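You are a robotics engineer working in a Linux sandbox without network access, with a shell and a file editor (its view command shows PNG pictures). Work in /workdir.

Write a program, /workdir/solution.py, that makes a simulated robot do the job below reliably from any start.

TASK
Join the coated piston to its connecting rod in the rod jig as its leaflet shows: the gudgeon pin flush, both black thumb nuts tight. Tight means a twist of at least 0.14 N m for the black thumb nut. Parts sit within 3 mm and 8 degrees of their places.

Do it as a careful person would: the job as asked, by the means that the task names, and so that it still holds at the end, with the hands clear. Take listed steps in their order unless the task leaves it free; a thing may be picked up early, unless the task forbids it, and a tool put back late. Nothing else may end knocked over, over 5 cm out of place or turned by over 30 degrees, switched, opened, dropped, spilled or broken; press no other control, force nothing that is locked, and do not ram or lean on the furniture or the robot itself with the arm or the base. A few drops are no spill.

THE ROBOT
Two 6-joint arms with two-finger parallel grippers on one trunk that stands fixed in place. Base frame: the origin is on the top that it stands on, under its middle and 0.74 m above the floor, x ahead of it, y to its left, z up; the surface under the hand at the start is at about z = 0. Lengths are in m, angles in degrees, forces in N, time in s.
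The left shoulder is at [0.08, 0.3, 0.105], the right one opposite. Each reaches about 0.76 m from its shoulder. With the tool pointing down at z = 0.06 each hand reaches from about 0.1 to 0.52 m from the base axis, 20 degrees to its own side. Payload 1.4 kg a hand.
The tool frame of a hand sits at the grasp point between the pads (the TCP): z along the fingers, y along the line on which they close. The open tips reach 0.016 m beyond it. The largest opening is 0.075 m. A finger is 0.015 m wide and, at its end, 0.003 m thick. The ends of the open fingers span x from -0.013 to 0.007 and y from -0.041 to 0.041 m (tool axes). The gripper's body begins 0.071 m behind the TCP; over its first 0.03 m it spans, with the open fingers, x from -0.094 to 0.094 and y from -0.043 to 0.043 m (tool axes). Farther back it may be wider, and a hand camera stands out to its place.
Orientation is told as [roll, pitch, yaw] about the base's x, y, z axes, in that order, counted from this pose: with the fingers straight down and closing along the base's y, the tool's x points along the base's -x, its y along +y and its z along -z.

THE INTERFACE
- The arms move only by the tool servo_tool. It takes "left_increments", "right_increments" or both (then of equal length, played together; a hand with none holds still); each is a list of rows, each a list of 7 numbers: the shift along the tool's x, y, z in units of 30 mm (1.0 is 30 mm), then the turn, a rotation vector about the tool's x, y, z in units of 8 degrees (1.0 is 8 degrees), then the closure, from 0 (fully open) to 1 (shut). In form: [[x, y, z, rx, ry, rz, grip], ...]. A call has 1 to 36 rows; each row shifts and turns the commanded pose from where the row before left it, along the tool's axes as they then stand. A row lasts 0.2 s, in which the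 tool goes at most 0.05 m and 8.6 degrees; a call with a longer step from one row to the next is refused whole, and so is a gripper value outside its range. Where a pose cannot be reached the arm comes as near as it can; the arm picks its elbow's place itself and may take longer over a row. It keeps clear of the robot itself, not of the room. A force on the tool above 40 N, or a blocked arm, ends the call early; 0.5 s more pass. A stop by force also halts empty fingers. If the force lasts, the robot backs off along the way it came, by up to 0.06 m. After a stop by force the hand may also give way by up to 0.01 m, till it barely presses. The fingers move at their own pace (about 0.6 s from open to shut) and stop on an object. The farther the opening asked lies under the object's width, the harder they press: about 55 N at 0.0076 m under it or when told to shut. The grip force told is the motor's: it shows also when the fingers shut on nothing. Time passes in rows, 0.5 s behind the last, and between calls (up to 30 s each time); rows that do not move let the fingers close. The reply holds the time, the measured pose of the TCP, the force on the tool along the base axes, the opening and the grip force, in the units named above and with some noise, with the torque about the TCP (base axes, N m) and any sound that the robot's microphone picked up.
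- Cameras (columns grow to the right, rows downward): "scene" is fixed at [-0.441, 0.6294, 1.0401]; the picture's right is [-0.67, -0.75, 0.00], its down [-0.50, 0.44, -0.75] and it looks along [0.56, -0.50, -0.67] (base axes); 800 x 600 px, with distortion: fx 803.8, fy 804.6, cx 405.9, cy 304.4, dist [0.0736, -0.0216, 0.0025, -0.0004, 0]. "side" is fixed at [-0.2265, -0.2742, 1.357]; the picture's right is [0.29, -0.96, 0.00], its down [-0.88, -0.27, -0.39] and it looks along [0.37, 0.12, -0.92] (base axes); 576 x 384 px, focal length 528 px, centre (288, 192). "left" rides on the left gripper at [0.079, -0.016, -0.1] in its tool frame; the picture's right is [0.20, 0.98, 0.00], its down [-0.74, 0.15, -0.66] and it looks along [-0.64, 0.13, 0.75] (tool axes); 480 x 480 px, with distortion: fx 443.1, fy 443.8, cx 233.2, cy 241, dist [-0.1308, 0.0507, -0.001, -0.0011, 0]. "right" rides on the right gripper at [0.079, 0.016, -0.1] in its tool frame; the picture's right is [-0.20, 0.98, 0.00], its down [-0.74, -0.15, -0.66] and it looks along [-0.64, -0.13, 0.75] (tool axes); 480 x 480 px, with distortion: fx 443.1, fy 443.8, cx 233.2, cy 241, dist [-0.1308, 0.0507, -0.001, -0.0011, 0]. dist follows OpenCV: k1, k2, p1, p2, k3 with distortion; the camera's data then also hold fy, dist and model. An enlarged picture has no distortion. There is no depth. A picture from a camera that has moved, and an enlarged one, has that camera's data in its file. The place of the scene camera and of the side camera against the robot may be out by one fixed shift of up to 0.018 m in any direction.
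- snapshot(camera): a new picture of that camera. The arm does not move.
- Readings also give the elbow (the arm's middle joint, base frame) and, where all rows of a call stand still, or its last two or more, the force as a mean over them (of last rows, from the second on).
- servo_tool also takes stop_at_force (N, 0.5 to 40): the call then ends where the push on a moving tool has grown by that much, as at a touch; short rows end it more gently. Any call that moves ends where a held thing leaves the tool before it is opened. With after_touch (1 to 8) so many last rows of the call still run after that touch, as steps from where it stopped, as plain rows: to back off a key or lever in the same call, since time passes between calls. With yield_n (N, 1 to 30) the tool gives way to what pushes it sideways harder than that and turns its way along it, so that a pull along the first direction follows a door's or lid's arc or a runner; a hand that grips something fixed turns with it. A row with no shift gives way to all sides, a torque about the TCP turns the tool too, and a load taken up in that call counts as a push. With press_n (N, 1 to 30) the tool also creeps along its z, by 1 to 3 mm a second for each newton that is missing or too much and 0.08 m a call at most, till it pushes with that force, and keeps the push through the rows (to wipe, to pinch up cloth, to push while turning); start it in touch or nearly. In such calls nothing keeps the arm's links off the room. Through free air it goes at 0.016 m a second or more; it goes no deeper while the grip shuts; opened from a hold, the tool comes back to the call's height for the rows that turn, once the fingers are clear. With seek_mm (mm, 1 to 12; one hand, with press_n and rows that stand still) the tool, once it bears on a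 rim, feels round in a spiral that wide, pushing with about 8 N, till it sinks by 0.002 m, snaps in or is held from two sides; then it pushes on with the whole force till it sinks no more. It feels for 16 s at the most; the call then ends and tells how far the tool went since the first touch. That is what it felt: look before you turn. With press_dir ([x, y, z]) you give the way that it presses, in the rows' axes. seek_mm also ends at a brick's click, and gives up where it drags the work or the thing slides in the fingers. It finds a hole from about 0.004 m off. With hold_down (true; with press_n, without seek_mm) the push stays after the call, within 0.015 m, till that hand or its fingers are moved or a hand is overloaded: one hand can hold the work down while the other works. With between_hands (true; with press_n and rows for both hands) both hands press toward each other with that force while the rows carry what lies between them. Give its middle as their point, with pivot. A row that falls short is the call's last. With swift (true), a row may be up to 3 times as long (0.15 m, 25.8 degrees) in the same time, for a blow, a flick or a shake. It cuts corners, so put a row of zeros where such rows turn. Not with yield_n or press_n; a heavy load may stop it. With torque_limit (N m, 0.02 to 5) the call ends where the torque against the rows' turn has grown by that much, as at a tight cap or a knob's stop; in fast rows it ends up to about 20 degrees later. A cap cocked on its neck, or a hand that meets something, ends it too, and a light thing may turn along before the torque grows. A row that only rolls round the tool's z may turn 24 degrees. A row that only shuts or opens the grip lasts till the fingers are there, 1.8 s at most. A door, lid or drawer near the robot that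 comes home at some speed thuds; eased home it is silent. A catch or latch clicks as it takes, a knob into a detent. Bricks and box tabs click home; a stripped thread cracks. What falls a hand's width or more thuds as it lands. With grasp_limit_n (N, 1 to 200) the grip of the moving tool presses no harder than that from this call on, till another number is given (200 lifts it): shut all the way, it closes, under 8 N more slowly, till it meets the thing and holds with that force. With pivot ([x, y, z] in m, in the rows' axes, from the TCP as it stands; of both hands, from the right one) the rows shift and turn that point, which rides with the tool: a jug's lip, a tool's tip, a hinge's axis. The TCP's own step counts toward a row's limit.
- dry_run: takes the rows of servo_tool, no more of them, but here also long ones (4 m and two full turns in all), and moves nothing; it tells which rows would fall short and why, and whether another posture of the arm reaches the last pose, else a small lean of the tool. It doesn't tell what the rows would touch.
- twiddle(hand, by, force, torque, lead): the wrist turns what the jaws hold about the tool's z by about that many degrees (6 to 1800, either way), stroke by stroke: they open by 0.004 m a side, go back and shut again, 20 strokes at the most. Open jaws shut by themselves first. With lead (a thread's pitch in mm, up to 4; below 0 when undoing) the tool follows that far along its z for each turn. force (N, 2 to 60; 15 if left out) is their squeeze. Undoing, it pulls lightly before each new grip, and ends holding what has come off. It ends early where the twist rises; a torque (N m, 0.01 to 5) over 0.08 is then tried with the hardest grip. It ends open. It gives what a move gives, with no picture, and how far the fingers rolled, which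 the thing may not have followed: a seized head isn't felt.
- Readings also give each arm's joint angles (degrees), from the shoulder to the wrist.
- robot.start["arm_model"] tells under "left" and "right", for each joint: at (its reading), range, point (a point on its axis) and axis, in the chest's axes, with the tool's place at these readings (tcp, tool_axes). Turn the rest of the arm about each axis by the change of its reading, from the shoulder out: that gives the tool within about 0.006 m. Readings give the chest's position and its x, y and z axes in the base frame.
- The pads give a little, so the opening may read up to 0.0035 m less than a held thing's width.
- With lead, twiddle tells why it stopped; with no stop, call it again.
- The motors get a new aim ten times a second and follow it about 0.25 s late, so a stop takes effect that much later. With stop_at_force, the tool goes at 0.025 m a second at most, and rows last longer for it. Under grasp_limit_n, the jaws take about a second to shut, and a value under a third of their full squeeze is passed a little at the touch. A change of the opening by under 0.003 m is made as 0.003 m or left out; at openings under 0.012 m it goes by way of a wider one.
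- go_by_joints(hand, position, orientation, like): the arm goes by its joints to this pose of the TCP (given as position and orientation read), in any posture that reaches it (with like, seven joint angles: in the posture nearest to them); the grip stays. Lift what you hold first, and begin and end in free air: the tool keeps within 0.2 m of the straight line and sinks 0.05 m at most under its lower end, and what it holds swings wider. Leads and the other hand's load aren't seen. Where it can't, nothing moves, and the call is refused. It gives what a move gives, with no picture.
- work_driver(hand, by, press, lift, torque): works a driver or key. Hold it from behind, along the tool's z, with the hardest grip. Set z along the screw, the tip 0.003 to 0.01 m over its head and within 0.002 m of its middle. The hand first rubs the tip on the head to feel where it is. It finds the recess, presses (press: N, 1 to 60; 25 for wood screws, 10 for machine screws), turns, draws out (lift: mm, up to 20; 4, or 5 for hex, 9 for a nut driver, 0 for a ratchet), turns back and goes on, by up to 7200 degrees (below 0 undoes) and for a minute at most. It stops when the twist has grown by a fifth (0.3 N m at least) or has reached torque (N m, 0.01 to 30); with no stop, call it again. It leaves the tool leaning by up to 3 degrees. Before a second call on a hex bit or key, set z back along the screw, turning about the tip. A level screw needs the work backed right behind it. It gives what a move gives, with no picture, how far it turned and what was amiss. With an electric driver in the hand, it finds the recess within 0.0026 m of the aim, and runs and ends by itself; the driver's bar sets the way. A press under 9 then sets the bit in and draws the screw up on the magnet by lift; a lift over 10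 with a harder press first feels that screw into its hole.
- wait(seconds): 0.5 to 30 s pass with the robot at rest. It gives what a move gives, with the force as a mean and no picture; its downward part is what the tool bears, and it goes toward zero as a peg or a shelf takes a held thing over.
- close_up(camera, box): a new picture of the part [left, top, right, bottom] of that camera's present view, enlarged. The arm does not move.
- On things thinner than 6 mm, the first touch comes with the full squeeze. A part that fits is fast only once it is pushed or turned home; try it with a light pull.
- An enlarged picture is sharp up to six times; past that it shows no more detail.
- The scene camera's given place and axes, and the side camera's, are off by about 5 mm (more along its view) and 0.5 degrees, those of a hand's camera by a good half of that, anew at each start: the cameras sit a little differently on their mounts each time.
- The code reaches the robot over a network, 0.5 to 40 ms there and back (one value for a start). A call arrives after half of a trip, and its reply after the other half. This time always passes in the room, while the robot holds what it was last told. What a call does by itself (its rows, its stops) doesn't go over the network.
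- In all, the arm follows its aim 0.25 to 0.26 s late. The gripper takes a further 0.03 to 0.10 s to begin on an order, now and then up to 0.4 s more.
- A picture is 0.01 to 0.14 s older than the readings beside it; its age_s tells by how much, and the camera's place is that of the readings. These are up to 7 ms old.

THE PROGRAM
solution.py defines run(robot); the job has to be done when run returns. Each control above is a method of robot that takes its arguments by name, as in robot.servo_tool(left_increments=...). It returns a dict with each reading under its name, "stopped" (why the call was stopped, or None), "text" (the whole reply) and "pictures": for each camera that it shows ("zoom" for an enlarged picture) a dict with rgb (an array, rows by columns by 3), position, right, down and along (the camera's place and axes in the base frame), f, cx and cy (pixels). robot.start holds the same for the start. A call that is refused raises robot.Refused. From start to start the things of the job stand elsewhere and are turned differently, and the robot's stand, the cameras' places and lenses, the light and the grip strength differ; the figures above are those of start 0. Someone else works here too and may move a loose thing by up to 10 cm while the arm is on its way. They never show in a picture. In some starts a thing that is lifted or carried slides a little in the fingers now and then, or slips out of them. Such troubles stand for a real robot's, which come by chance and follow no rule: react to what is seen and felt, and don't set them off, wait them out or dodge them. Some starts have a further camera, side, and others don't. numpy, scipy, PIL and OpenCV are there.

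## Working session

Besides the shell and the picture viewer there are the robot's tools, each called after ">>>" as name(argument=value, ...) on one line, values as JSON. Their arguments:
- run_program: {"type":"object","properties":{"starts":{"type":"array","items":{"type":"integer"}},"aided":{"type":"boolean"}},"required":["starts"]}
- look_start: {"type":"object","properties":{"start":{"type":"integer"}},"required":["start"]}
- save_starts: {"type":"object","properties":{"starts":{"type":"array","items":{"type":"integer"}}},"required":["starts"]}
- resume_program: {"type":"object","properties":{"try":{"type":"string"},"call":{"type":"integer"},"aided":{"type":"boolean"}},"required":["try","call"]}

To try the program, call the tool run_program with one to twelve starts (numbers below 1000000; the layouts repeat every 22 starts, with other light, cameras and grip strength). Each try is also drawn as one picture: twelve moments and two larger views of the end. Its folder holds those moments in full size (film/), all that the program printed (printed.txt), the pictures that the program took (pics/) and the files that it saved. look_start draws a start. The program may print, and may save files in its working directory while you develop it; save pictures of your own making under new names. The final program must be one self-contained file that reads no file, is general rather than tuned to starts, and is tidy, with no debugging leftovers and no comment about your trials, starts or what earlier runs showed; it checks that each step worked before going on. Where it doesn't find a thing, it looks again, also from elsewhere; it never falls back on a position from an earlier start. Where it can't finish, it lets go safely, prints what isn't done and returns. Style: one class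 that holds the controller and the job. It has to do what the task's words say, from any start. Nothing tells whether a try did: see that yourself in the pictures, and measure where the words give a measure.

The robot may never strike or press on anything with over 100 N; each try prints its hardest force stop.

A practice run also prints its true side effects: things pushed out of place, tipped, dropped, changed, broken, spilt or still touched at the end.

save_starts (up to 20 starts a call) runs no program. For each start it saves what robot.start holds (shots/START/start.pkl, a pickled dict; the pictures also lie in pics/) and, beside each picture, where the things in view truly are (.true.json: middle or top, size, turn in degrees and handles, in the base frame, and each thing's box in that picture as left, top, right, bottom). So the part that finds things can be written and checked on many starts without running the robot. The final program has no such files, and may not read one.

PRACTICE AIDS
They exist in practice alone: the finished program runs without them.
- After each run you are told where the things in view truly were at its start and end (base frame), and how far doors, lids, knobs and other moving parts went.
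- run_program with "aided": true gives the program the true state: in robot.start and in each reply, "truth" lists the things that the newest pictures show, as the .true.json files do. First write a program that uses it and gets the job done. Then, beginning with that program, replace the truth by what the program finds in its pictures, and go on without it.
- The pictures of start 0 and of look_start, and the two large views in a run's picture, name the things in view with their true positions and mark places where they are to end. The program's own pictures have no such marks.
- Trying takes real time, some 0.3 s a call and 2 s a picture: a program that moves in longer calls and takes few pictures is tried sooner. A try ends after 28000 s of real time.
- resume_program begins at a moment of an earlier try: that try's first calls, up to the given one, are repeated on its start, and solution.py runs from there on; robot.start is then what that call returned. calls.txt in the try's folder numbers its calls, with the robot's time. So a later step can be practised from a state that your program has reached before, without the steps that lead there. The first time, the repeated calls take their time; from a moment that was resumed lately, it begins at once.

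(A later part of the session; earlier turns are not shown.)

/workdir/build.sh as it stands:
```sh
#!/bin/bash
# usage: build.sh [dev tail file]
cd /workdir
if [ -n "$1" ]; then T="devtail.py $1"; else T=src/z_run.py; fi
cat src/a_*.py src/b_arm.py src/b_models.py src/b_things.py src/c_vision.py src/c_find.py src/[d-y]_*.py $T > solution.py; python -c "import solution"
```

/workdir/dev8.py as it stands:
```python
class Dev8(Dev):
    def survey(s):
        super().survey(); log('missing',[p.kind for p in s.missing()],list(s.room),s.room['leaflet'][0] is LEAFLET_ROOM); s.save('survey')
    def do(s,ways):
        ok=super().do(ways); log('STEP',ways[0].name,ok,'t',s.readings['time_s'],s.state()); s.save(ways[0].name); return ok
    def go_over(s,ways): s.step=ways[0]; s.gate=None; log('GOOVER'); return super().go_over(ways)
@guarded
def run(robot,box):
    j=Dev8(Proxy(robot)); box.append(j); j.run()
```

```bash
cd /workdir; for s in 750473 1071 1075 1080; do echo == $s; grep -n "TROUBLE injected" -B8 -A22 runs/052_start$s/log.txt | cut -c1-200; grep -A6 "STEP gudgeon" runs/052_start$s/log.txt; done
```

```text
== 750473
321-  #212 r [-0.13 28.56 -0.86 | 0.45  8.36 -0.84]  jig 51/508 0.3 pis 67/281 0.8 rod 42/653 1.1
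322-  #213 l [-0.09 28.66 -0.96 | 0.44  8.38 -0.80]  jig 59/534 0.1 cup 62/176 1.0 pis 66/544 0.2 rod 62/270 1.1
323-  settle True 3 6.0 -> [ 0.56 -0.37  0.37 |-0.24 -8.83  0.20] F [-0.2, 0.0, -1.2]
324-  #214 r [-0.35 24.26 -0.47 | 0.49  8.81 -1.13]  jig 52/534 0.2 pis 62/421 1.0 rod 43/685 0.8
325-  #215 l [-0.41 24.20 -0.35 | 0.51  8.82 -1.16]  jig 59/512 0.5 cup 67/177 2.5 pis 68/506 0.2 rod 59/305 0.7
326-  settle True 6 6.2 -> [ 0.02 -0.46  0.32 |-0.01 -8.86  0.08] F [-2.3, -0.8, -1.3]
327-  #216 r [-0.04 20.52 -0.63 | 0.32  8.86 -0.12]  jig 53/572 0.6 cup 65/57 4.7 pis 61/557 0.3 rod 44/659 0.2
328-  #217 l [-0.14 20.44 -0.46 | 0.32  8.85 -0.13]  jig 58/514 0.4 cup 66/183 1.1 pis 67/490 0.2 rod 57/337 0.5
329:TROUBLE injected
330-REGROUP gudgeon pin
331-  skipped pull
332-  draw shift 4.5 True left [-0.05 -3.47 -0.18 |-0.70  0.08 -0.51] F [-1.0, 1.7, -0.6]
333-  grip right 22.0 -> 22.1 0.1
334-  grip right 0.0 -> 15.1 36.4
335-  skipped pull
336-  draw shift 4.5 True left [-0.06 -1.85  0.05 |-0.20 -0.36 -0.52] F [-0.7, 2.1, -0.4]
337-  grip right 22.0 -> 22.1 0.2
338-  grip right 0.0 -> 15.1 36.5
339-  draw shift 48.4 True left [-0.48 -1.98 -1.37 |-0.33  0.11 -0.94] F [-2.7, -3.7, -1.8]
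340-DRAW_OUT True
341-  #218 r   pin 66/207 1.5
342-  settle True 2 5.5 -> [-0.95  0.46  0.34 |-0.30 -0.24 -0.31] F [0.2, 1.1, -0.9]
343-  grip right 22.0 -> 22.1 0.0
344-  #219 r   pin 60/187 5.5
345-  ident pin True 0.5 #221 score 0.59 shown 1.00 colour 0.45 around 0.24 [ 147.51 -380.11    8.04]
346-regrouped; missing []
347-  bearings #222 r True  jig 58/430 3.8 
348- watcher True az -162 el 59 d 315
349-  bearings #223 l True  jig 56/624 3.0 
350- watcher True az 168 el 35 d 280
351-  #224 l [ 0.63  1.16  0.40 | 1.36  1.20 -2.85]  jig 56/566 0.6 cup 62/53 1.0 pis 51/224 5.6 rod 52/318 2.1
STEP gudgeon pin True t 1144.6 
     cup         [-0.37  0.06  0.13 |-0.08  0.01  0.28]
     piston      [-0.53 -0.25  0.07 |-0.09 -0.04  1.43]
     rod         [-0.46 -0.39  0.25 | 0.62  0.48  0.21]
     gudgeon pin [-0.66 -0.37 -0.21 |-0.12  0.01  0.52]
CHECKPOINT gudgeon pin call 821 t 1144.6 cpu 227
== 1071
300-  #202 r [ 0.46 25.73 -0.38 |-0.32  4.32 -0.21]  jig 49/501 0.4 pis 63/238 0.3 !rod 40/650 0.7
301-  #203 l [ 0.39 25.72 -0.27 |-0.22  4.30 -0.24]  jig 69/1009 0.1 cup 64/173 0.1 pis 62/465 0.1 rod 65/133 0.4 pin 82/143 0.7
302-  settle True 2 4.6 -> [-0.44 -0.77  0.25 |-0.02 -4.83  0.81] F [-3.9, 2.7, -1.0]
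303-  #204 r [ 0.36 22.71 -0.31 |-0.21  4.76 -0.51]  jig 51/513 0.3 pis 59/335 0.4 rod 42/662 1.0
304-  #205 l [ 0.34 22.71 -0.29 |-0.16  4.77 -0.41]  jig 68/999 0.0 cup 66/172 0.2 pis 62/468 0.3 rod 71/123 0.2 pin 82/153 1.0
305-  settle True 3 3.7 -> [-0.22 -1.46  0.33 |-0.27 -5.21  0.69] F [-1.8, 1.3, -1.9]
306-  #206 r [ 0.20 21.52 -0.44 | 0.08  5.22 -0.82]  jig 51/517 0.2 pis 59/376 0.1 rod 42/661 0.4
307-  #207 l [ 0.18 21.51 -0.39 | 0.07  5.21 -0.69]  jig 70/1000 0.0 cup 67/169 0.1 pis 62/482 0.1 rod 73/125 0.4 pin 83/155 0.4
308:TROUBLE injected
309-REGROUP gudgeon pin
310-  skipped pull
311-  draw shift 4.5 True left [ 0.02 -2.04 -0.18 |-0.84 -0.42 -0.14] F [-0.9, 3.1, -1.0]
312-  grip right 22.0 -> 22.1 0.1
313-  grip right 0.0 -> 15.1 39.7
314-  skipped pull
315-  draw shift 4.5 True left [ 0.24 -3.54 -0.50 |-1.20 -0.47 -0.28] F [-1.4, 3.4, 1.1]
316-  grip right 22.0 -> 22.1 0.1
317-  grip right 0.0 -> 15.1 38.2
318-  draw shift 51.5 True left [-3.30  2.06 -2.12 | 0.39  0.21  0.18] F [0.2, -1.9, -0.8]
319-DRAW_OUT True
320-  #208 r [-11.17 114.63  8.16 |-8.72 31.69 38.77]  pin 63/183 7.1
321-  settle False 8 5.0 -> [-0.54  1.09 -2.61 |-0.69  0.50 -0.09] F [1.1, 1.9, 1.3]
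322-  grip right 22.0 -> 22.1 0.1
323-  #209 r   pin 50/212 10.9
324-  ident pin False 0.5 #211 score 0.42 shown 1.00 colour 0.57 around 0.03 [ 328.29 -104.9     7.08]
325-  ident pin True 0.5 #212 score 0.54 shown 1.00 colour 0.56 around 0.02 [ 327.3  -104.49    0.83]
326-regrouped; missing []
327- open_up pin right 13.4 room 2.0 13s
328-PICK pin gudgeon pin right 18.7 at [ 328.51 -105.53   10.18] tilts [14, 20] tcp [ -0.   -21.66  10.05] z [-0.    0.34 -0.94] x [0.   0.94 0.34] way [-0. -1. -0.] cpu 147
329-  grip right 26.0 -> 26.2 0.1
330-  #213 r   jig 81/70 5.9 pin 50/221 3.6
STEP gudgeon pin True t 1001.4 
     cup         [ 0.56  0.50  0.03 |-0.02  0.03 -0.34]
     piston      [ 0.97  1.35 -0.10 |-0.10  0.09 -1.82]
     rod         [ 0.67  1.24  0.00 | 0.10 -0.95  0.13]
     gudgeon pin [ 0.49  1.72 -0.16 | 0.20  0.02 -1.44]
CHECKPOINT gudgeon pin call 736 t 1001.4 cpu 183
== 1075
354-  #217 l [-0.56 29.40 -0.04 | 0.64 -0.63  0.68]  jig 58/666 0.2 cup 66/152 3.8 pis 56/576 0.7 rod 59/239 1.1
355-  settle False 8 4.1 -> [-0.43 -3.79  0.27 |-1.26  2.54 -1.22] F [-1.5, -0.8, -2.6]
356-  SHOVE [-0.32  0.08  0.41  1.88 -0.57  0.01] left [ 0.60  0.29 -0.11 |-0.30 -0.31  0.08] F [-1.7, -3.5, -3.8]
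357-  #218 r [ 0.81 25.05 -0.98 | 0.33  0.43 -0.02]  jig 52/401 1.9 pis 69/44 1.6 rod 57/167 0.5
358-  #219 l [ 0.55 24.96 -0.90 | 0.36  0.42  0.41]  jig 58/590 0.6 cup 69/141 2.2 pis 61/581 0.6 rod 60/282 0.8
359-  settle False 8 4.2 -> [-0.72 -1.49  0.47 | 0.19 -0.30 -0.33] F [-0.3, -1.0, -2.3]
360-  #220 r [ 0.36 22.61 -0.52 |-0.17  0.39  0.80]  jig 55/409 0.5 pis 71/47 1.1 rod 56/221 0.8
361-  #221 l [ 0.33 22.57 -0.51 |-0.18  0.39  0.22]  jig 63/531 0.3 cup 73/151 1.8 pis 60/589 0.3 rod 58/327 0.3
362:TROUBLE injected
363-REGROUP gudgeon pin
364-  skipped pull
365-  draw shift 4.5 True left [-0.48 -3.81 -0.03 |-1.02  0.36 -0.16] F [-0.6, 3.1, -0.7]
366-  grip right 22.0 -> 22.1 0.1
367-  grip right 0.0 -> 15.1 38.8
368-  skipped pull
369-  draw shift 4.5 True left [-0.68 -0.79 -0.18 | 0.05 -0.02  0.15] F [0.6, 4.4, 0.5]
370-  grip right 22.0 -> 22.1 0.1
371-  grip right 0.0 -> 15.1 32.6
372-  draw shift 47.4 True left [ 0.48 -1.06 -3.47 |-0.86 -0.33 -0.09] F [-1.8, -5.0, -1.3]
373-DRAW_OUT True
374-  #222 r   jig 57/154 3.1 pin 55/190 2.6
375-  settle False 8 4.3 -> [-0.07  1.51 -1.44 |-0.32  0.07 -0.03] F [0.1, 1.6, -1.1]
376-  grip right 22.0 -> 22.1 0.0
377-  #223 r   pin* 50/185 2.1
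378-  ident pin True 0.5 #225 score 0.66 shown 1.00 colour 0.62 around 0.05 [ 104.02 -100.06    3.8 ]
379-regrouped; missing []
380- open_up pin right 12.9 room 2.0 21s
381-PICK pin gudgeon pin right 14.5 at [ 106.13 -100.89    8.12] tilts [4, 29] tcp [-5.35 18.    9.27] z [ 0.5   0.   -0.87] x [ 0. -1. -0.] way [0. 1. 0.] cpu 226
382-  grip right 26.0 -> 26.2 0.0
383-  #226 r   jig 59/78 3.6 pin 48/227 1.8
384-  settle True 0 1.3 -> [-0.12  0.72  1.09 | 0.42 -0.04 -0.03] F [-0.9, 1.0, -0.6]
STEP gudgeon pin True t 1131.6 
     cup         [ 0.43 -0.45  0.22 |-0.07  0.11 -0.18]
     piston      [ 0.43 -1.49  0.26 |-0.28  0.15  0.01]
     rod         [ 0.62 -1.01  0.29 |-0.06 -1.07  0.00]
     gudgeon pin [ 0.65 -2.06  0.17 |-0.33 -0.03 -0.07]
CHECKPOINT gudgeon pin call 792 t 1131.6 cpu 260
== 1080
313-  #215 r [ 0.67 26.22 -0.42 |-0.31  4.04 -0.00]  jig 54/473 0.3 pis 69/231 0.3 rod 42/740 0.3
314-  #216 l [ 0.60 26.20 -0.38 |-0.30  4.12  0.09]  jig 61/725 0.7 cup 58/150 2.0 pis 46/255 0.9 pin 74/152 0.2
315-  settle False 8 4.6 -> [-0.79 -2.26  0.24 | 0.06 -4.30  0.22] F [-0.8, 4.2, -1.6]
316-  #217 r [ 0.60 24.40 -0.41 |-0.26  4.26 -0.12]  jig 54/476 0.3 pis 68/272 0.2 rod 43/734 0.1
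317-  #218 l [ 0.55 24.39 -0.40 |-0.21  4.33 -0.16]  jig 61/691 0.2 cup 68/160 3.1 pis 46/281 0.9 pin 72/159 0.5
318-  settle False 8 4.6 -> [-0.42 -1.52  0.60 | 0.13 -4.57  0.55] F [0.2, 2.5, -0.3]
319-  #219 r [ 0.43 21.76 -0.37 |-0.28  4.48 -0.45]  jig 55/489 0.5 pis 64/356 0.3 rod 45/737 0.2
320-  #220 l [ 0.32 21.70 -0.23 |-0.28  4.47 -0.47]  jig 61/680 0.2 cup 70/140 1.2 pis 51/309 0.8 pin 71/162 2.2
321:TROUBLE injected
322-REGROUP gudgeon pin
323-  skipped pull
324-  draw shift 4.5 True left [ 0.22  0.99 -0.23 |-0.14  0.23 -0.16] F [-1.4, 2.2, -1.0]
325-  grip right 22.0 -> 22.2 0.1
326-  grip right 0.0 -> 15.2 38.1
327-  skipped pull
328-  draw shift 4.5 True left [ 0.13 -1.10  0.11 |-0.32  0.02 -0.24] F [0.1, 2.2, -0.6]
329-  grip right 22.0 -> 22.2 0.0
330-  grip right 0.0 -> 15.2 38.0
331-  draw shift 52.2 True left [ 1.20  0.79  0.30 | 0.41 -0.08 -0.47] F [-0.8, -0.6, -1.7]
332-DRAW_OUT True
333-  #221 r [-61.63 41.48 15.00 |-56.14  2.02 167.29]  jig 66/488 1.9 pin 73/203 3.7
334-  settle True 1 3.6 -> [ 0.50  0.16 -0.15 | 0.18 -0.66 -0.16] F [-0.3, -0.8, -2.6]
335-  grip right 22.0 -> 21.8 0.1
336-  #222 r [-64.55 38.85 -23.25 |-57.54  0.04 166.79]  jig 63/543 1.9 pin 64/228 1.9
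337-  ident pin True 0.5 #225 score 0.50 shown 1.00 colour 0.39 around 0.02 [ 257.73 -202.72    5.19]
338-regrouped; missing []
339- open_up pin right 13.0 room 2.0 14s
340-PICK pin gudgeon pin right 17.0 at [ 259.08 -212.51   16.46] tilts [24, 33] tcp [-5.17 20.77  8.95] z [ 0.48 -0.26 -0.84] x [-0.13 -0.97  0.22] way [0. 1. 0.] cpu 196
341-  grip right 26.0 -> 26.1 0.0
342-  #226 r [-67.46 -9.85 -24.52 | 0.23 -12.49 -3.92]  jig 70/587 1.5 pin 61/229 5.2
343-  settle True 0 0.9 -> [-0.61  0.40 -0.52 |-0.19  0.18  0.23] F [-0.3, 0.0, -0.1]
STEP gudgeon pin True t 1172.7 
     cup         [ 0.30 -0.33  0.12 |-0.05 -0.07  0.25]
     piston      [ 0.13 -1.08  0.07 |-0.07  0.06  0.16]
     rod         [-0.16 -0.97 -0.08 |-0.48 -0.43  0.00]
     gudgeon pin [-0.05 -1.29 -0.11 |-0.19 -0.07  0.53]
CHECKPOINT gudgeon pin call 850 t 1172.7 cpu 234
```

```bash
cd /workdir && grep -n "TROUBLE the pin is not" -B8 -A10 runs/052_start1075/log.txt | cut -c1-200; grep -n "TROUBLE the piston is not" -B8 -A10 runs/052_start750473/log.txt | cut -c1-200; cat runs/046_start1075/printed.txt; ./build.sh dev8.py
```

```text
258-     rod         [ 0.14  0.15  0.09 |-0.19 -0.68 -0.17]
259-CHECKPOINT rod call 422 t 574.9 cpu 98
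260- open_up pin right 12.9 room 2.0 17s
261-PICK pin gudgeon pin right 18.1 at [104.38 -99.75   8.53] tilts [4, 29] tcp [-5.35 18.    9.27] z [ 0.5   0.   -0.87] x [ 0. -1. -0.] way [0. 1. 0.] cpu 120
262-  grip right 26.0 -> 25.9 0.1
263-  #165 r   jig 54/98 3.4 pin 49/192 2.5
264-  settle True 0 1.2 -> [ 0.81  0.67  0.64 | 0.09 -0.14  0.08] F [0.0, 0.2, -0.6]
265-  #166 r   jig 56/103 5.7 !pin* 44/213 9.7
266:TROUBLE the pin is not where it was
267-REGROUP gudgeon pin
268-  ident pin True 0.5 #168 score 0.60 shown 1.00 colour 0.55 around 0.00 [104.29 -98.17   7.45]
269-regrouped; missing []
270- open_up pin right 12.9 room 2.0 17s
271-PICK pin gudgeon pin right 16.7 at [104.55 -98.67   8.55] tilts [1, 49] tcp [-8.2  18.    6.88] z [ 0.77  0.   -0.64] x [ 0. -1. -0.] way [0. 1. 0.] cpu 146
272-  grip right 26.0 -> 25.9 0.0
273-  #169 r   !pin* 40/225 6.8
274:TROUBLE the pin is not where it was
275-REGROUP gudgeon pin
276-  ident pin False 0.5 #171 score 0.39 shown 1.00 colour 0.65 around 0.06 [108.57 -98.76   7.07]
277-  ident pin False 0.5 #172 score 0.44 shown 1.00 colour 0.62 around 0.04 [108.61 -98.64   4.26]
278-  bearings #173 r True  jig 78/166 3.3 AFTER !pin* 40/225 6.8 jig 60/361 1.9
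279-  ident pin True 0.45 #174 score 0.69 shown 1.00 colour 0.70 around 0.11 [102.55 -98.94   4.46]
280-regrouped; missing []
281-  bearings #175 r True  jig 63/572 1.3 
282- watcher True az 165 el 59 d 306
283-  bearings #176 l True  jig 64/557 2.0 
284- watcher True az 49 el 55 d 288
55-  #61 r   jig 60/884 0.0 cup 67/196 0.2
56-STEP cup True t 240.4 
57-     cup         [-0.13  0.42 -0.16 | 0.00 -0.02 -0.07]
58-CHECKPOINT cup call 145 t 240.4 cpu 35
59- open_up piston right 12.8 room 2.0 1s
60-PICK piston piston right 17.8 at [242.29 172.3    0.19] tilts [25, 25] tcp [-4.16  1.37 45.07] z [ 0.4  -0.13 -0.91] x [-0.86  0.28 -0.42] way [0. 0. 1.] cpu 37
61-  grip right 61.5 -> 60.2 0.1
62-  #62 r   !pis* 3/771 1.0
63:TROUBLE the piston is not where it was
64-REGROUP piston
65-  ident piston True 0.5 #64 score 0.58 shown 1.00 colour 0.99 around 0.00 [292.51 196.22   0.07]
66-regrouped; missing []
67- open_up piston right 12.8 room 2.0 1s
68- open_up piston left 14.9 room 2.0 0s
69-PICK piston RELAY left 21.8 at [292.32 196.35   0.47] tilts [1, 1] tcp [-2.3  -0.97 46.6 ] z [ 0.  0. -1.] x [-0.92 -0.39  0.  ] way None cpu 50
70-  grip left 61.6 -> 61.9 0.1
71-  #65 l   pis 58/1117 2.5
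72-  spun #66 False
73-  settle True 0 0.8 -> [ 0.57  0.52 -0.16 |-0.11 -0.18  0.05] F [0.3, -1.0, -0.2]
At the piston: the piston has jammed.
The piston is on its rod: the pin is flush and both nuts are tight.
```

>>> run_program(starts=[538961,750473,533847,224664,501140,408470,796984,143768,461488,467746,452443,266897])

```text
start 538961: the program ran to its end; ended at 2295 s after 1509 calls; force stops 0; side effects: none; picture: runs/053_start538961/film.png
truly, at the start (base frame, m): 
truly, at the end (base frame, m): crown guard middle [0.345, -0.21, 0.016], turned 47.0 degrees; coated piston middle [0.345, -0.21, 0.034], turned 0.0 degrees; connecting rod middle [0.345, -0.21, 0.086], turned -180.0 degrees; gudgeon pin middle [0.345, -0.21, 0.04], turned 0.0 degrees; bearing shell middle [0.346, -0.21, 0.103], turned -180.0 degrees; shell keeper middle [0.346, -0.211, 0.112], turned 0.0 degrees; bearing shell middle [0.346, -0.21, 0.123], turned 0.0 degrees; rod cap middle [0.345, -0.21, 0.125], turned 0.0 degrees; black thumb nut middle [0.318, -0.21, 0.14], turned -104.0 degrees; black thumb nut middle [0.374, -0.21, 0.139], turned -167.0 degrees; narrow bright piston middle [0.327, 0.28, 0.02], turned -130.0 degrees; wide bright piston middle [0.245, 0.28, 0.023], turned -65.0 degrees; wide bright piston middle [0.327, 0.185, 0.023], turned 10.0 degrees; narrow bright piston middle [0.245, 0.185, 0.02], turned -20.0 degrees; ribbed parts rest middle [0.265, -0.41, 0.005], turned -90.0 degrees; marking pallet middle [0.345, 0.46, 0.045], turned -90.0 degrees
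The piston is on its rod: the pin is flush and both nuts are tight.
cpu 328

start 750473: the program ran to its end; ended at 2284 s after 1594 calls; force stops 0; side effects: none; picture: runs/053_start750473/film.png
truly, at the start (base frame, m): 
truly, at the end (base frame, m): crown guard middle [0.345, -0.11, 0.016], turned 57.0 degrees; coated piston middle [0.345, -0.11, 0.034], turned 180.0 degrees; connecting rod middle [0.345, -0.11, 0.086], turned -179.0 degrees; gudgeon pin middle [0.345, -0.11, 0.04], turned 0.0 degrees; bearing shell middle [0.346, -0.11, 0.103], turned -179.0 degrees; shell keeper middle [0.346, -0.11, 0.112], turned -179.0 degrees; bearing shell middle [0.346, -0.11, 0.123], turned -179.0 degrees; rod cap middle [0.346, -0.11, 0.125], turned 0.0 degrees; black thumb nut middle [0.318, -0.11, 0.14], turned 49.0 degrees; black thumb nut middle [0.374, -0.11, 0.139], turned 35.0 degrees; wide bright piston middle [0.327, 0.285, 0.023], turned 10.0 degrees; narrow bright piston middle [0.327, 0.38, 0.02], turned -130.0 degrees; wide bright piston middle [0.245, 0.38, 0.023], turned -65.0 degrees; ribbed parts rest middle [0.265, -0.31, 0.005], turned -90.0 degrees; steel piston pin middle [0.322, -0.58, 0.167], turned 0.0 degrees; mask plate middle [0.457, 0.322, 0.013], turned -90.0 degrees
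The piston is on its rod: the pin is flush and both nuts are tight.
cpu 324

start 533847: the program ran to its end; ended at 2083 s after 1403 calls; force stops 0; side effects: none; picture: runs/053_start533847/film.png
truly, at the start (base frame, m): 
truly, at the end (base frame, m): crown guard middle [0.295, -0.06, 0.016], turned -121.0 degrees; coated piston middle [0.295, -0.06, 0.034], turned 179.0 degrees; connecting rod middle [0.295, -0.06, 0.086], turned 180.0 degrees; gudgeon pin middle [0.295, -0.06, 0.04], turned -1.0 degrees; bearing shell middle [0.294, -0.06, 0.103], turned 180.0 degrees; shell keeper middle [0.294, -0.06, 0.112], turned 0.0 degrees; bearing shell middle [0.294, -0.061, 0.123], turned 180.0 degrees; rod cap middle [0.294, -0.061, 0.125], turned 0.0 degrees; black thumb nut middle [0.322, -0.06, 0.14], turned -161.0 degrees; black thumb nut middle [0.266, -0.06, 0.139], turned -12.0 degrees; wide bright piston middle [0.277, 0.335, 0.023], turned 10.0 degrees; steel piston pin middle [0.346, -0.53, 0.167], turned 0.0 degrees; steel piston pin middle [0.272, -0.53, 0.167], turned 0.0 degrees; narrow bright piston middle [0.195, 0.335, 0.02], turned -20.0 degrees; narrow bright piston middle [0.277, 0.43, 0.02], turned -130.0 degrees; ribbed parts rest middle [0.215, -0.26, 0.005], turned -90.0 degrees
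The piston is on its rod: the pin is flush and both nuts are tight.
cpu 302

start 224664: the program ran to its end; ended at 2207 s after 1457 calls; force stops 0; side effects: none; picture: runs/053_start224664/film.png
truly, at the start (base frame, m): 
truly, at the end (base frame, m): crown guard middle [0.345, -0.11, 0.016], turned 109.0 degrees; coated piston middle [0.346, -0.11, 0.034], turned 180.0 degrees; connecting rod middle [0.346, -0.11, 0.086], turned -180.0 degrees; gudgeon pin middle [0.345, -0.11, 0.04], turned -180.0 degrees; bearing shell middle [0.346, -0.111, 0.103], turned -180.0 degrees; shell keeper middle [0.346, -0.111, 0.112], turned 180.0 degrees; bearing shell middle [0.345, -0.11, 0.123], turned 0.0 degrees; rod cap middle [0.345, -0.11, 0.125], turned 180.0 degrees; black thumb nut middle [0.318, -0.11, 0.14], turned 163.0 degrees; black thumb nut middle [0.374, -0.11, 0.14], turned 153.0 degrees; wide bright piston middle [0.327, 0.285, 0.023], turned 10.0 degrees; narrow bright piston middle [0.245, 0.285, 0.02], turned -20.0 degrees; narrow bright piston middle [0.327, 0.38, 0.02], turned -130.0 degrees; wide bright piston middle [0.245, 0.38, 0.023], turned -65.0 degrees; ribbed parts rest middle [0.271, -0.338, 0.005], turned -87.0 degrees; steel piston pin middle [0.322, -0.58, 0.167], turned 0.0 degrees
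At the gudgeon pin: the pin does not lie as it seemed to.
The piston is on its rod: the pin is flush and both nuts are tight.
cpu 352

start 501140: the program ran to its end; ended at 2657 s after 1800 calls; force stops 0; side effects: none; picture: runs/053_start501140/film.png
truly, at the start (base frame, m): 
truly, at the end (base frame, m): crown guard middle [0.345, -0.21, 0.016], turned -119.0 degrees; coated piston middle [0.345, -0.21, 0.034], turned -1.0 degrees; connecting rod middle [0.345, -0.21, 0.086], turned -180.0 degrees; gudgeon pin middle [0.345, -0.21, 0.04], turned -1.0 degrees; bearing shell middle [0.346, -0.21, 0.103], turned 0.0 degrees; shell keeper middle [0.346, -0.21, 0.112], turned -180.0 degrees; bearing shell middle [0.346, -0.21, 0.123], turned 0.0 degrees; rod cap middle [0.346, -0.21, 0.125], turned -180.0 degrees; black thumb nut middle [0.318, -0.21, 0.14], turned 23.0 degrees; black thumb nut middle [0.374, -0.21, 0.139], turned 12.0 degrees; wide bright piston middle [0.245, 0.28, 0.023], turned -65.0 degrees; narrow bright piston middle [0.327, 0.28, 0.02], turned -130.0 degrees; wide bright piston middle [0.327, 0.185, 0.023], turned 10.0 degrees; narrow bright piston middle [0.245, 0.185, 0.02], turned -20.0 degrees; ribbed parts rest middle [0.265, -0.41, 0.005], turned -90.0 degrees; marking pallet middle [0.345, 0.46, 0.045], turned -90.0 degrees
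At the rod: the rod did not go in.
At the rod: the rod does not sit right.
The piston is on its rod: the pin is flush and both nuts are tight.
cpu 413

start 408470: the program ran to its end; ended at 2213 s after 1403 calls; force stops 0; side effects: none; picture: runs/053_start408470/film.png
truly, at the start (base frame, m): 
truly, at the end (base frame, m): crown guard middle [0.345, -0.21, 0.016], turned -73.0 degrees; coated piston middle [0.345, -0.21, 0.034], turned 180.0 degrees; connecting rod middle [0.345, -0.21, 0.086], turned -179.0 degrees; gudgeon pin middle [0.345, -0.21, 0.04], turned 0.0 degrees; bearing shell middle [0.346, -0.21, 0.103], turned 1.0 degrees; shell keeper middle [0.346, -0.21, 0.113], turned -180.0 degrees; bearing shell middle [0.346, -0.21, 0.123], turned 180.0 degrees; rod cap middle [0.346, -0.209, 0.125], turned 0.0 degrees; black thumb nut middle [0.374, -0.209, 0.139], turned -138.0 degrees; black thumb nut middle [0.318, -0.21, 0.14], turned 167.0 degrees; narrow bright piston middle [0.327, 0.28, 0.02], turned -130.0 degrees; wide bright piston middle [0.245, 0.28, 0.023], turned -65.0 degrees; wide bright piston middle [0.327, 0.185, 0.023], turned 10.0 degrees; narrow bright piston middle [0.245, 0.185, 0.02], turned -20.0 degrees; ribbed parts rest middle [0.265, -0.41, 0.005], turned -90.0 degrees; marking pallet middle [0.345, 0.46, 0.045], turned -90.0 degrees
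At the gudgeon pin: the pin is not where it was.
At the journal: the spool is not in the hand.
The piston is on its rod: the pin is flush and both nuts are tight.
cpu 349

start 796984: the program ran to its end; ended at 2390 s after 1533 calls; force stops 0; side effects: none; picture: runs/053_start796984/film.png
truly, at the start (base frame, m): 
truly, at the end (base frame, m): crown guard middle [0.295, -0.16, 0.016], turned -12.0 degrees; coated piston middle [0.295, -0.16, 0.034], turned 180.0 degrees; connecting rod middle [0.296, -0.16, 0.086], turned -180.0 degrees; gudgeon pin middle [0.295, -0.16, 0.04], turned 180.0 degrees; bearing shell middle [0.296, -0.16, 0.103], turned 0.0 degrees; shell keeper middle [0.296, -0.161, 0.113], turned -180.0 degrees; bearing shell middle [0.296, -0.161, 0.123], turned -180.0 degrees; rod cap middle [0.295, -0.16, 0.125], turned -180.0 degrees; black thumb nut middle [0.324, -0.16, 0.14], turned -19.0 degrees; black thumb nut middle [0.268, -0.161, 0.14], turned 145.0 degrees; narrow bright piston middle [0.277, 0.33, 0.02], turned -130.0 degrees; wide bright piston middle [0.277, 0.235, 0.023], turned 10.0 degrees; wide bright piston middle [0.195, 0.33, 0.023], turned -65.0 degrees; mask plate middle [0.407, 0.272, 0.013], turned -90.0 degrees; narrow bright piston middle [0.195, 0.235, 0.02], turned -20.0 degrees; ribbed parts rest middle [0.215, -0.36, 0.005], turned -90.0 degrees
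At the cup: the hand was held up on its way to the cup.
At the rod: the rod is not in the hand.
At the gudgeon pin: the pin does not lie as it seemed to.
At the lower shell: the shell does not lie as it seemed to.
At the lower shell: the shell is not where it was.
The piston is on its rod: the pin is flush and both nuts are tight.
cpu 368

start 143768: the program ran to its end; ended at 2113 s after 1382 calls; force stops 0; side effects: none; picture: runs/053_start143768/film.png
truly, at the start (base frame, m): 
truly, at the end (base frame, m): crown guard middle [0.345, -0.11, 0.016], turned -102.0 degrees; coated piston middle [0.345, -0.109, 0.034], turned -1.0 degrees; connecting rod middle [0.345, -0.109, 0.086], turned 180.0 degrees; gudgeon pin middle [0.345, -0.11, 0.04], turned -1.0 degrees; bearing shell middle [0.345, -0.11, 0.103], turned 180.0 degrees; shell keeper middle [0.346, -0.11, 0.112], turned 0.0 degrees; bearing shell middle [0.345, -0.11, 0.123], turned -180.0 degrees; rod cap middle [0.346, -0.11, 0.125], turned 0.0 degrees; black thumb nut middle [0.374, -0.11, 0.139], turned -72.0 degrees; black thumb nut middle [0.318, -0.11, 0.14], turned 129.0 degrees; wide bright piston middle [0.327, 0.285, 0.023], turned 10.0 degrees; narrow bright piston middle [0.245, 0.285, 0.02], turned -20.0 degrees; narrow bright piston middle [0.327, 0.38, 0.02], turned -130.0 degrees; wide bright piston middle [0.245, 0.38, 0.023], turned -65.0 degrees; ribbed parts rest middle [0.265, -0.31, 0.005], turned -90.0 degrees; steel piston pin middle [0.322, -0.58, 0.167], turned 0.0 degrees
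The piston is on its rod: the pin is flush and both nuts are tight.
cpu 313

start 461488: the program ran to its end; ended at 2432 s after 1613 calls; force stops 0; side effects: none; picture: runs/053_start461488/film.png
truly, at the start (base frame, m): 
truly, at the end (base frame, m): crown guard middle [0.345, -0.211, 0.016], turned 144.0 degrees; coated piston middle [0.345, -0.21, 0.034], turned 0.0 degrees; connecting rod middle [0.345, -0.21, 0.086], turned -179.0 degrees; gudgeon pin middle [0.345, -0.211, 0.04], turned 0.0 degrees; bearing shell middle [0.346, -0.211, 0.103], turned 1.0 degrees; shell keeper middle [0.346, -0.21, 0.112], turned 1.0 degrees; bearing shell middle [0.346, -0.21, 0.123], turned -179.0 degrees; rod cap middle [0.345, -0.21, 0.125], turned -179.0 degrees; black thumb nut middle [0.318, -0.21, 0.14], turned 76.0 degrees; black thumb nut middle [0.374, -0.21, 0.139], turned 163.0 degrees; wide bright piston middle [0.245, 0.28, 0.023], turned -65.0 degrees; narrow bright piston middle [0.327, 0.28, 0.02], turned -130.0 degrees; wide bright piston middle [0.327, 0.185, 0.023], turned 10.0 degrees; narrow bright piston middle [0.245, 0.185, 0.02], turned -20.0 degrees; ribbed parts rest middle [0.26, -0.42, 0.005], turned -93.0 degrees; marking pallet middle [0.345, 0.46, 0.045], turned -90.0 degrees
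At the cup: the cup has slid in the fingers.
At the far nut: the nut is not in the hand.
The piston is on its rod: the pin is flush and both nuts are tight.
cpu 358

start 467746: the program ran to its end; ended at 2084 s after 1387 calls; force stops 0; side effects: none; picture: runs/053_start467746/film.png
truly, at the start (base frame, m): 
truly, at the end (base frame, m): crown guard middle [0.295, -0.06, 0.016], turned -89.0 degrees; coated piston middle [0.295, -0.06, 0.034], turned 0.0 degrees; connecting rod middle [0.296, -0.06, 0.086], turned -179.0 degrees; gudgeon pin middle [0.295, -0.059, 0.04], turned 0.0 degrees; bearing shell middle [0.296, -0.06, 0.103], turned 1.0 degrees; shell keeper middle [0.296, -0.061, 0.112], turned 1.0 degrees; bearing shell middle [0.295, -0.06, 0.123], turned -180.0 degrees; rod cap middle [0.295, -0.06, 0.125], turned 0.0 degrees; black thumb nut middle [0.324, -0.06, 0.139], turned -167.0 degrees; black thumb nut middle [0.268, -0.06, 0.14], turned 153.0 degrees; wide bright piston middle [0.277, 0.335, 0.023], turned 10.0 degrees; steel piston pin middle [0.272, -0.53, 0.167], turned 0.0 degrees; steel piston pin middle [0.346, -0.53, 0.167], turned 0.0 degrees; narrow bright piston middle [0.195, 0.335, 0.02], turned -20.0 degrees; ribbed parts rest middle [0.215, -0.26, 0.005], turned -90.0 degrees; grey pin tray middle [0.29, -0.55, 0.143], turned 0.0 degrees
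The piston is on its rod: the pin is flush and both nuts are tight.
cpu 300

start 452443: the program ran to its end; ended at 2281 s after 839 calls; force stops 0; side effects: none; picture: runs/053_start452443/film.png
truly, at the start (base frame, m): 
truly, at the end (base frame, m): 
At the piston: the piston is not where it was.
At the piston: a piston was not found.
At the piston: a piston was not found.
At the piston: a piston was not found.
At the piston: a piston was not found.
At the piston: a piston was not found.
At the piston: a piston was not found.
At the piston: a piston was not found.
At the piston: a piston was not found.
Not done: piston, rod, gudgeon pin, lower shell, journal, upper shell, cap, near nut, far nut.
cpu 704

start 266897: the program ran to its end; ended at 2242 s after 1514 calls; force stops 0; side effects: none; picture: runs/053_start266897/film.png
truly, at the start (base frame, m): 
truly, at the end (base frame, m): crown guard middle [0.345, -0.21, 0.016], turned -19.0 degrees; coated piston middle [0.345, -0.21, 0.034], turned 179.0 degrees; connecting rod middle [0.346, -0.21, 0.086], turned 179.0 degrees; gudgeon pin middle [0.345, -0.211, 0.04], turned 179.0 degrees; bearing shell middle [0.346, -0.21, 0.103], turned -1.0 degrees; shell keeper middle [0.346, -0.21, 0.112], turned 180.0 degrees; bearing shell middle [0.346, -0.21, 0.123], turned -1.0 degrees; rod cap middle [0.345, -0.21, 0.125], turned 179.0 degrees; black thumb nut middle [0.374, -0.21, 0.14], turned 163.0 degrees; black thumb nut middle [0.318, -0.21, 0.14], turned -110.0 degrees; wide bright piston middle [0.245, 0.28, 0.023], turned -65.0 degrees; narrow bright piston middle [0.327, 0.28, 0.02], turned -130.0 degrees; wide bright piston middle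 [0.327, 0.185, 0.023], turned 10.0 degrees; narrow bright piston middle [0.245, 0.185, 0.02], turned -20.0 degrees; ribbed parts rest middle [0.265, -0.41, 0.005], turned -90.0 degrees; marking pallet middle [0.345, 0.46, 0.045], turned -90.0 degrees
At the lower shell: the shell is not where it was.
The piston is on its rod: the pin is flush and both nuts are tight.
cpu 326
```

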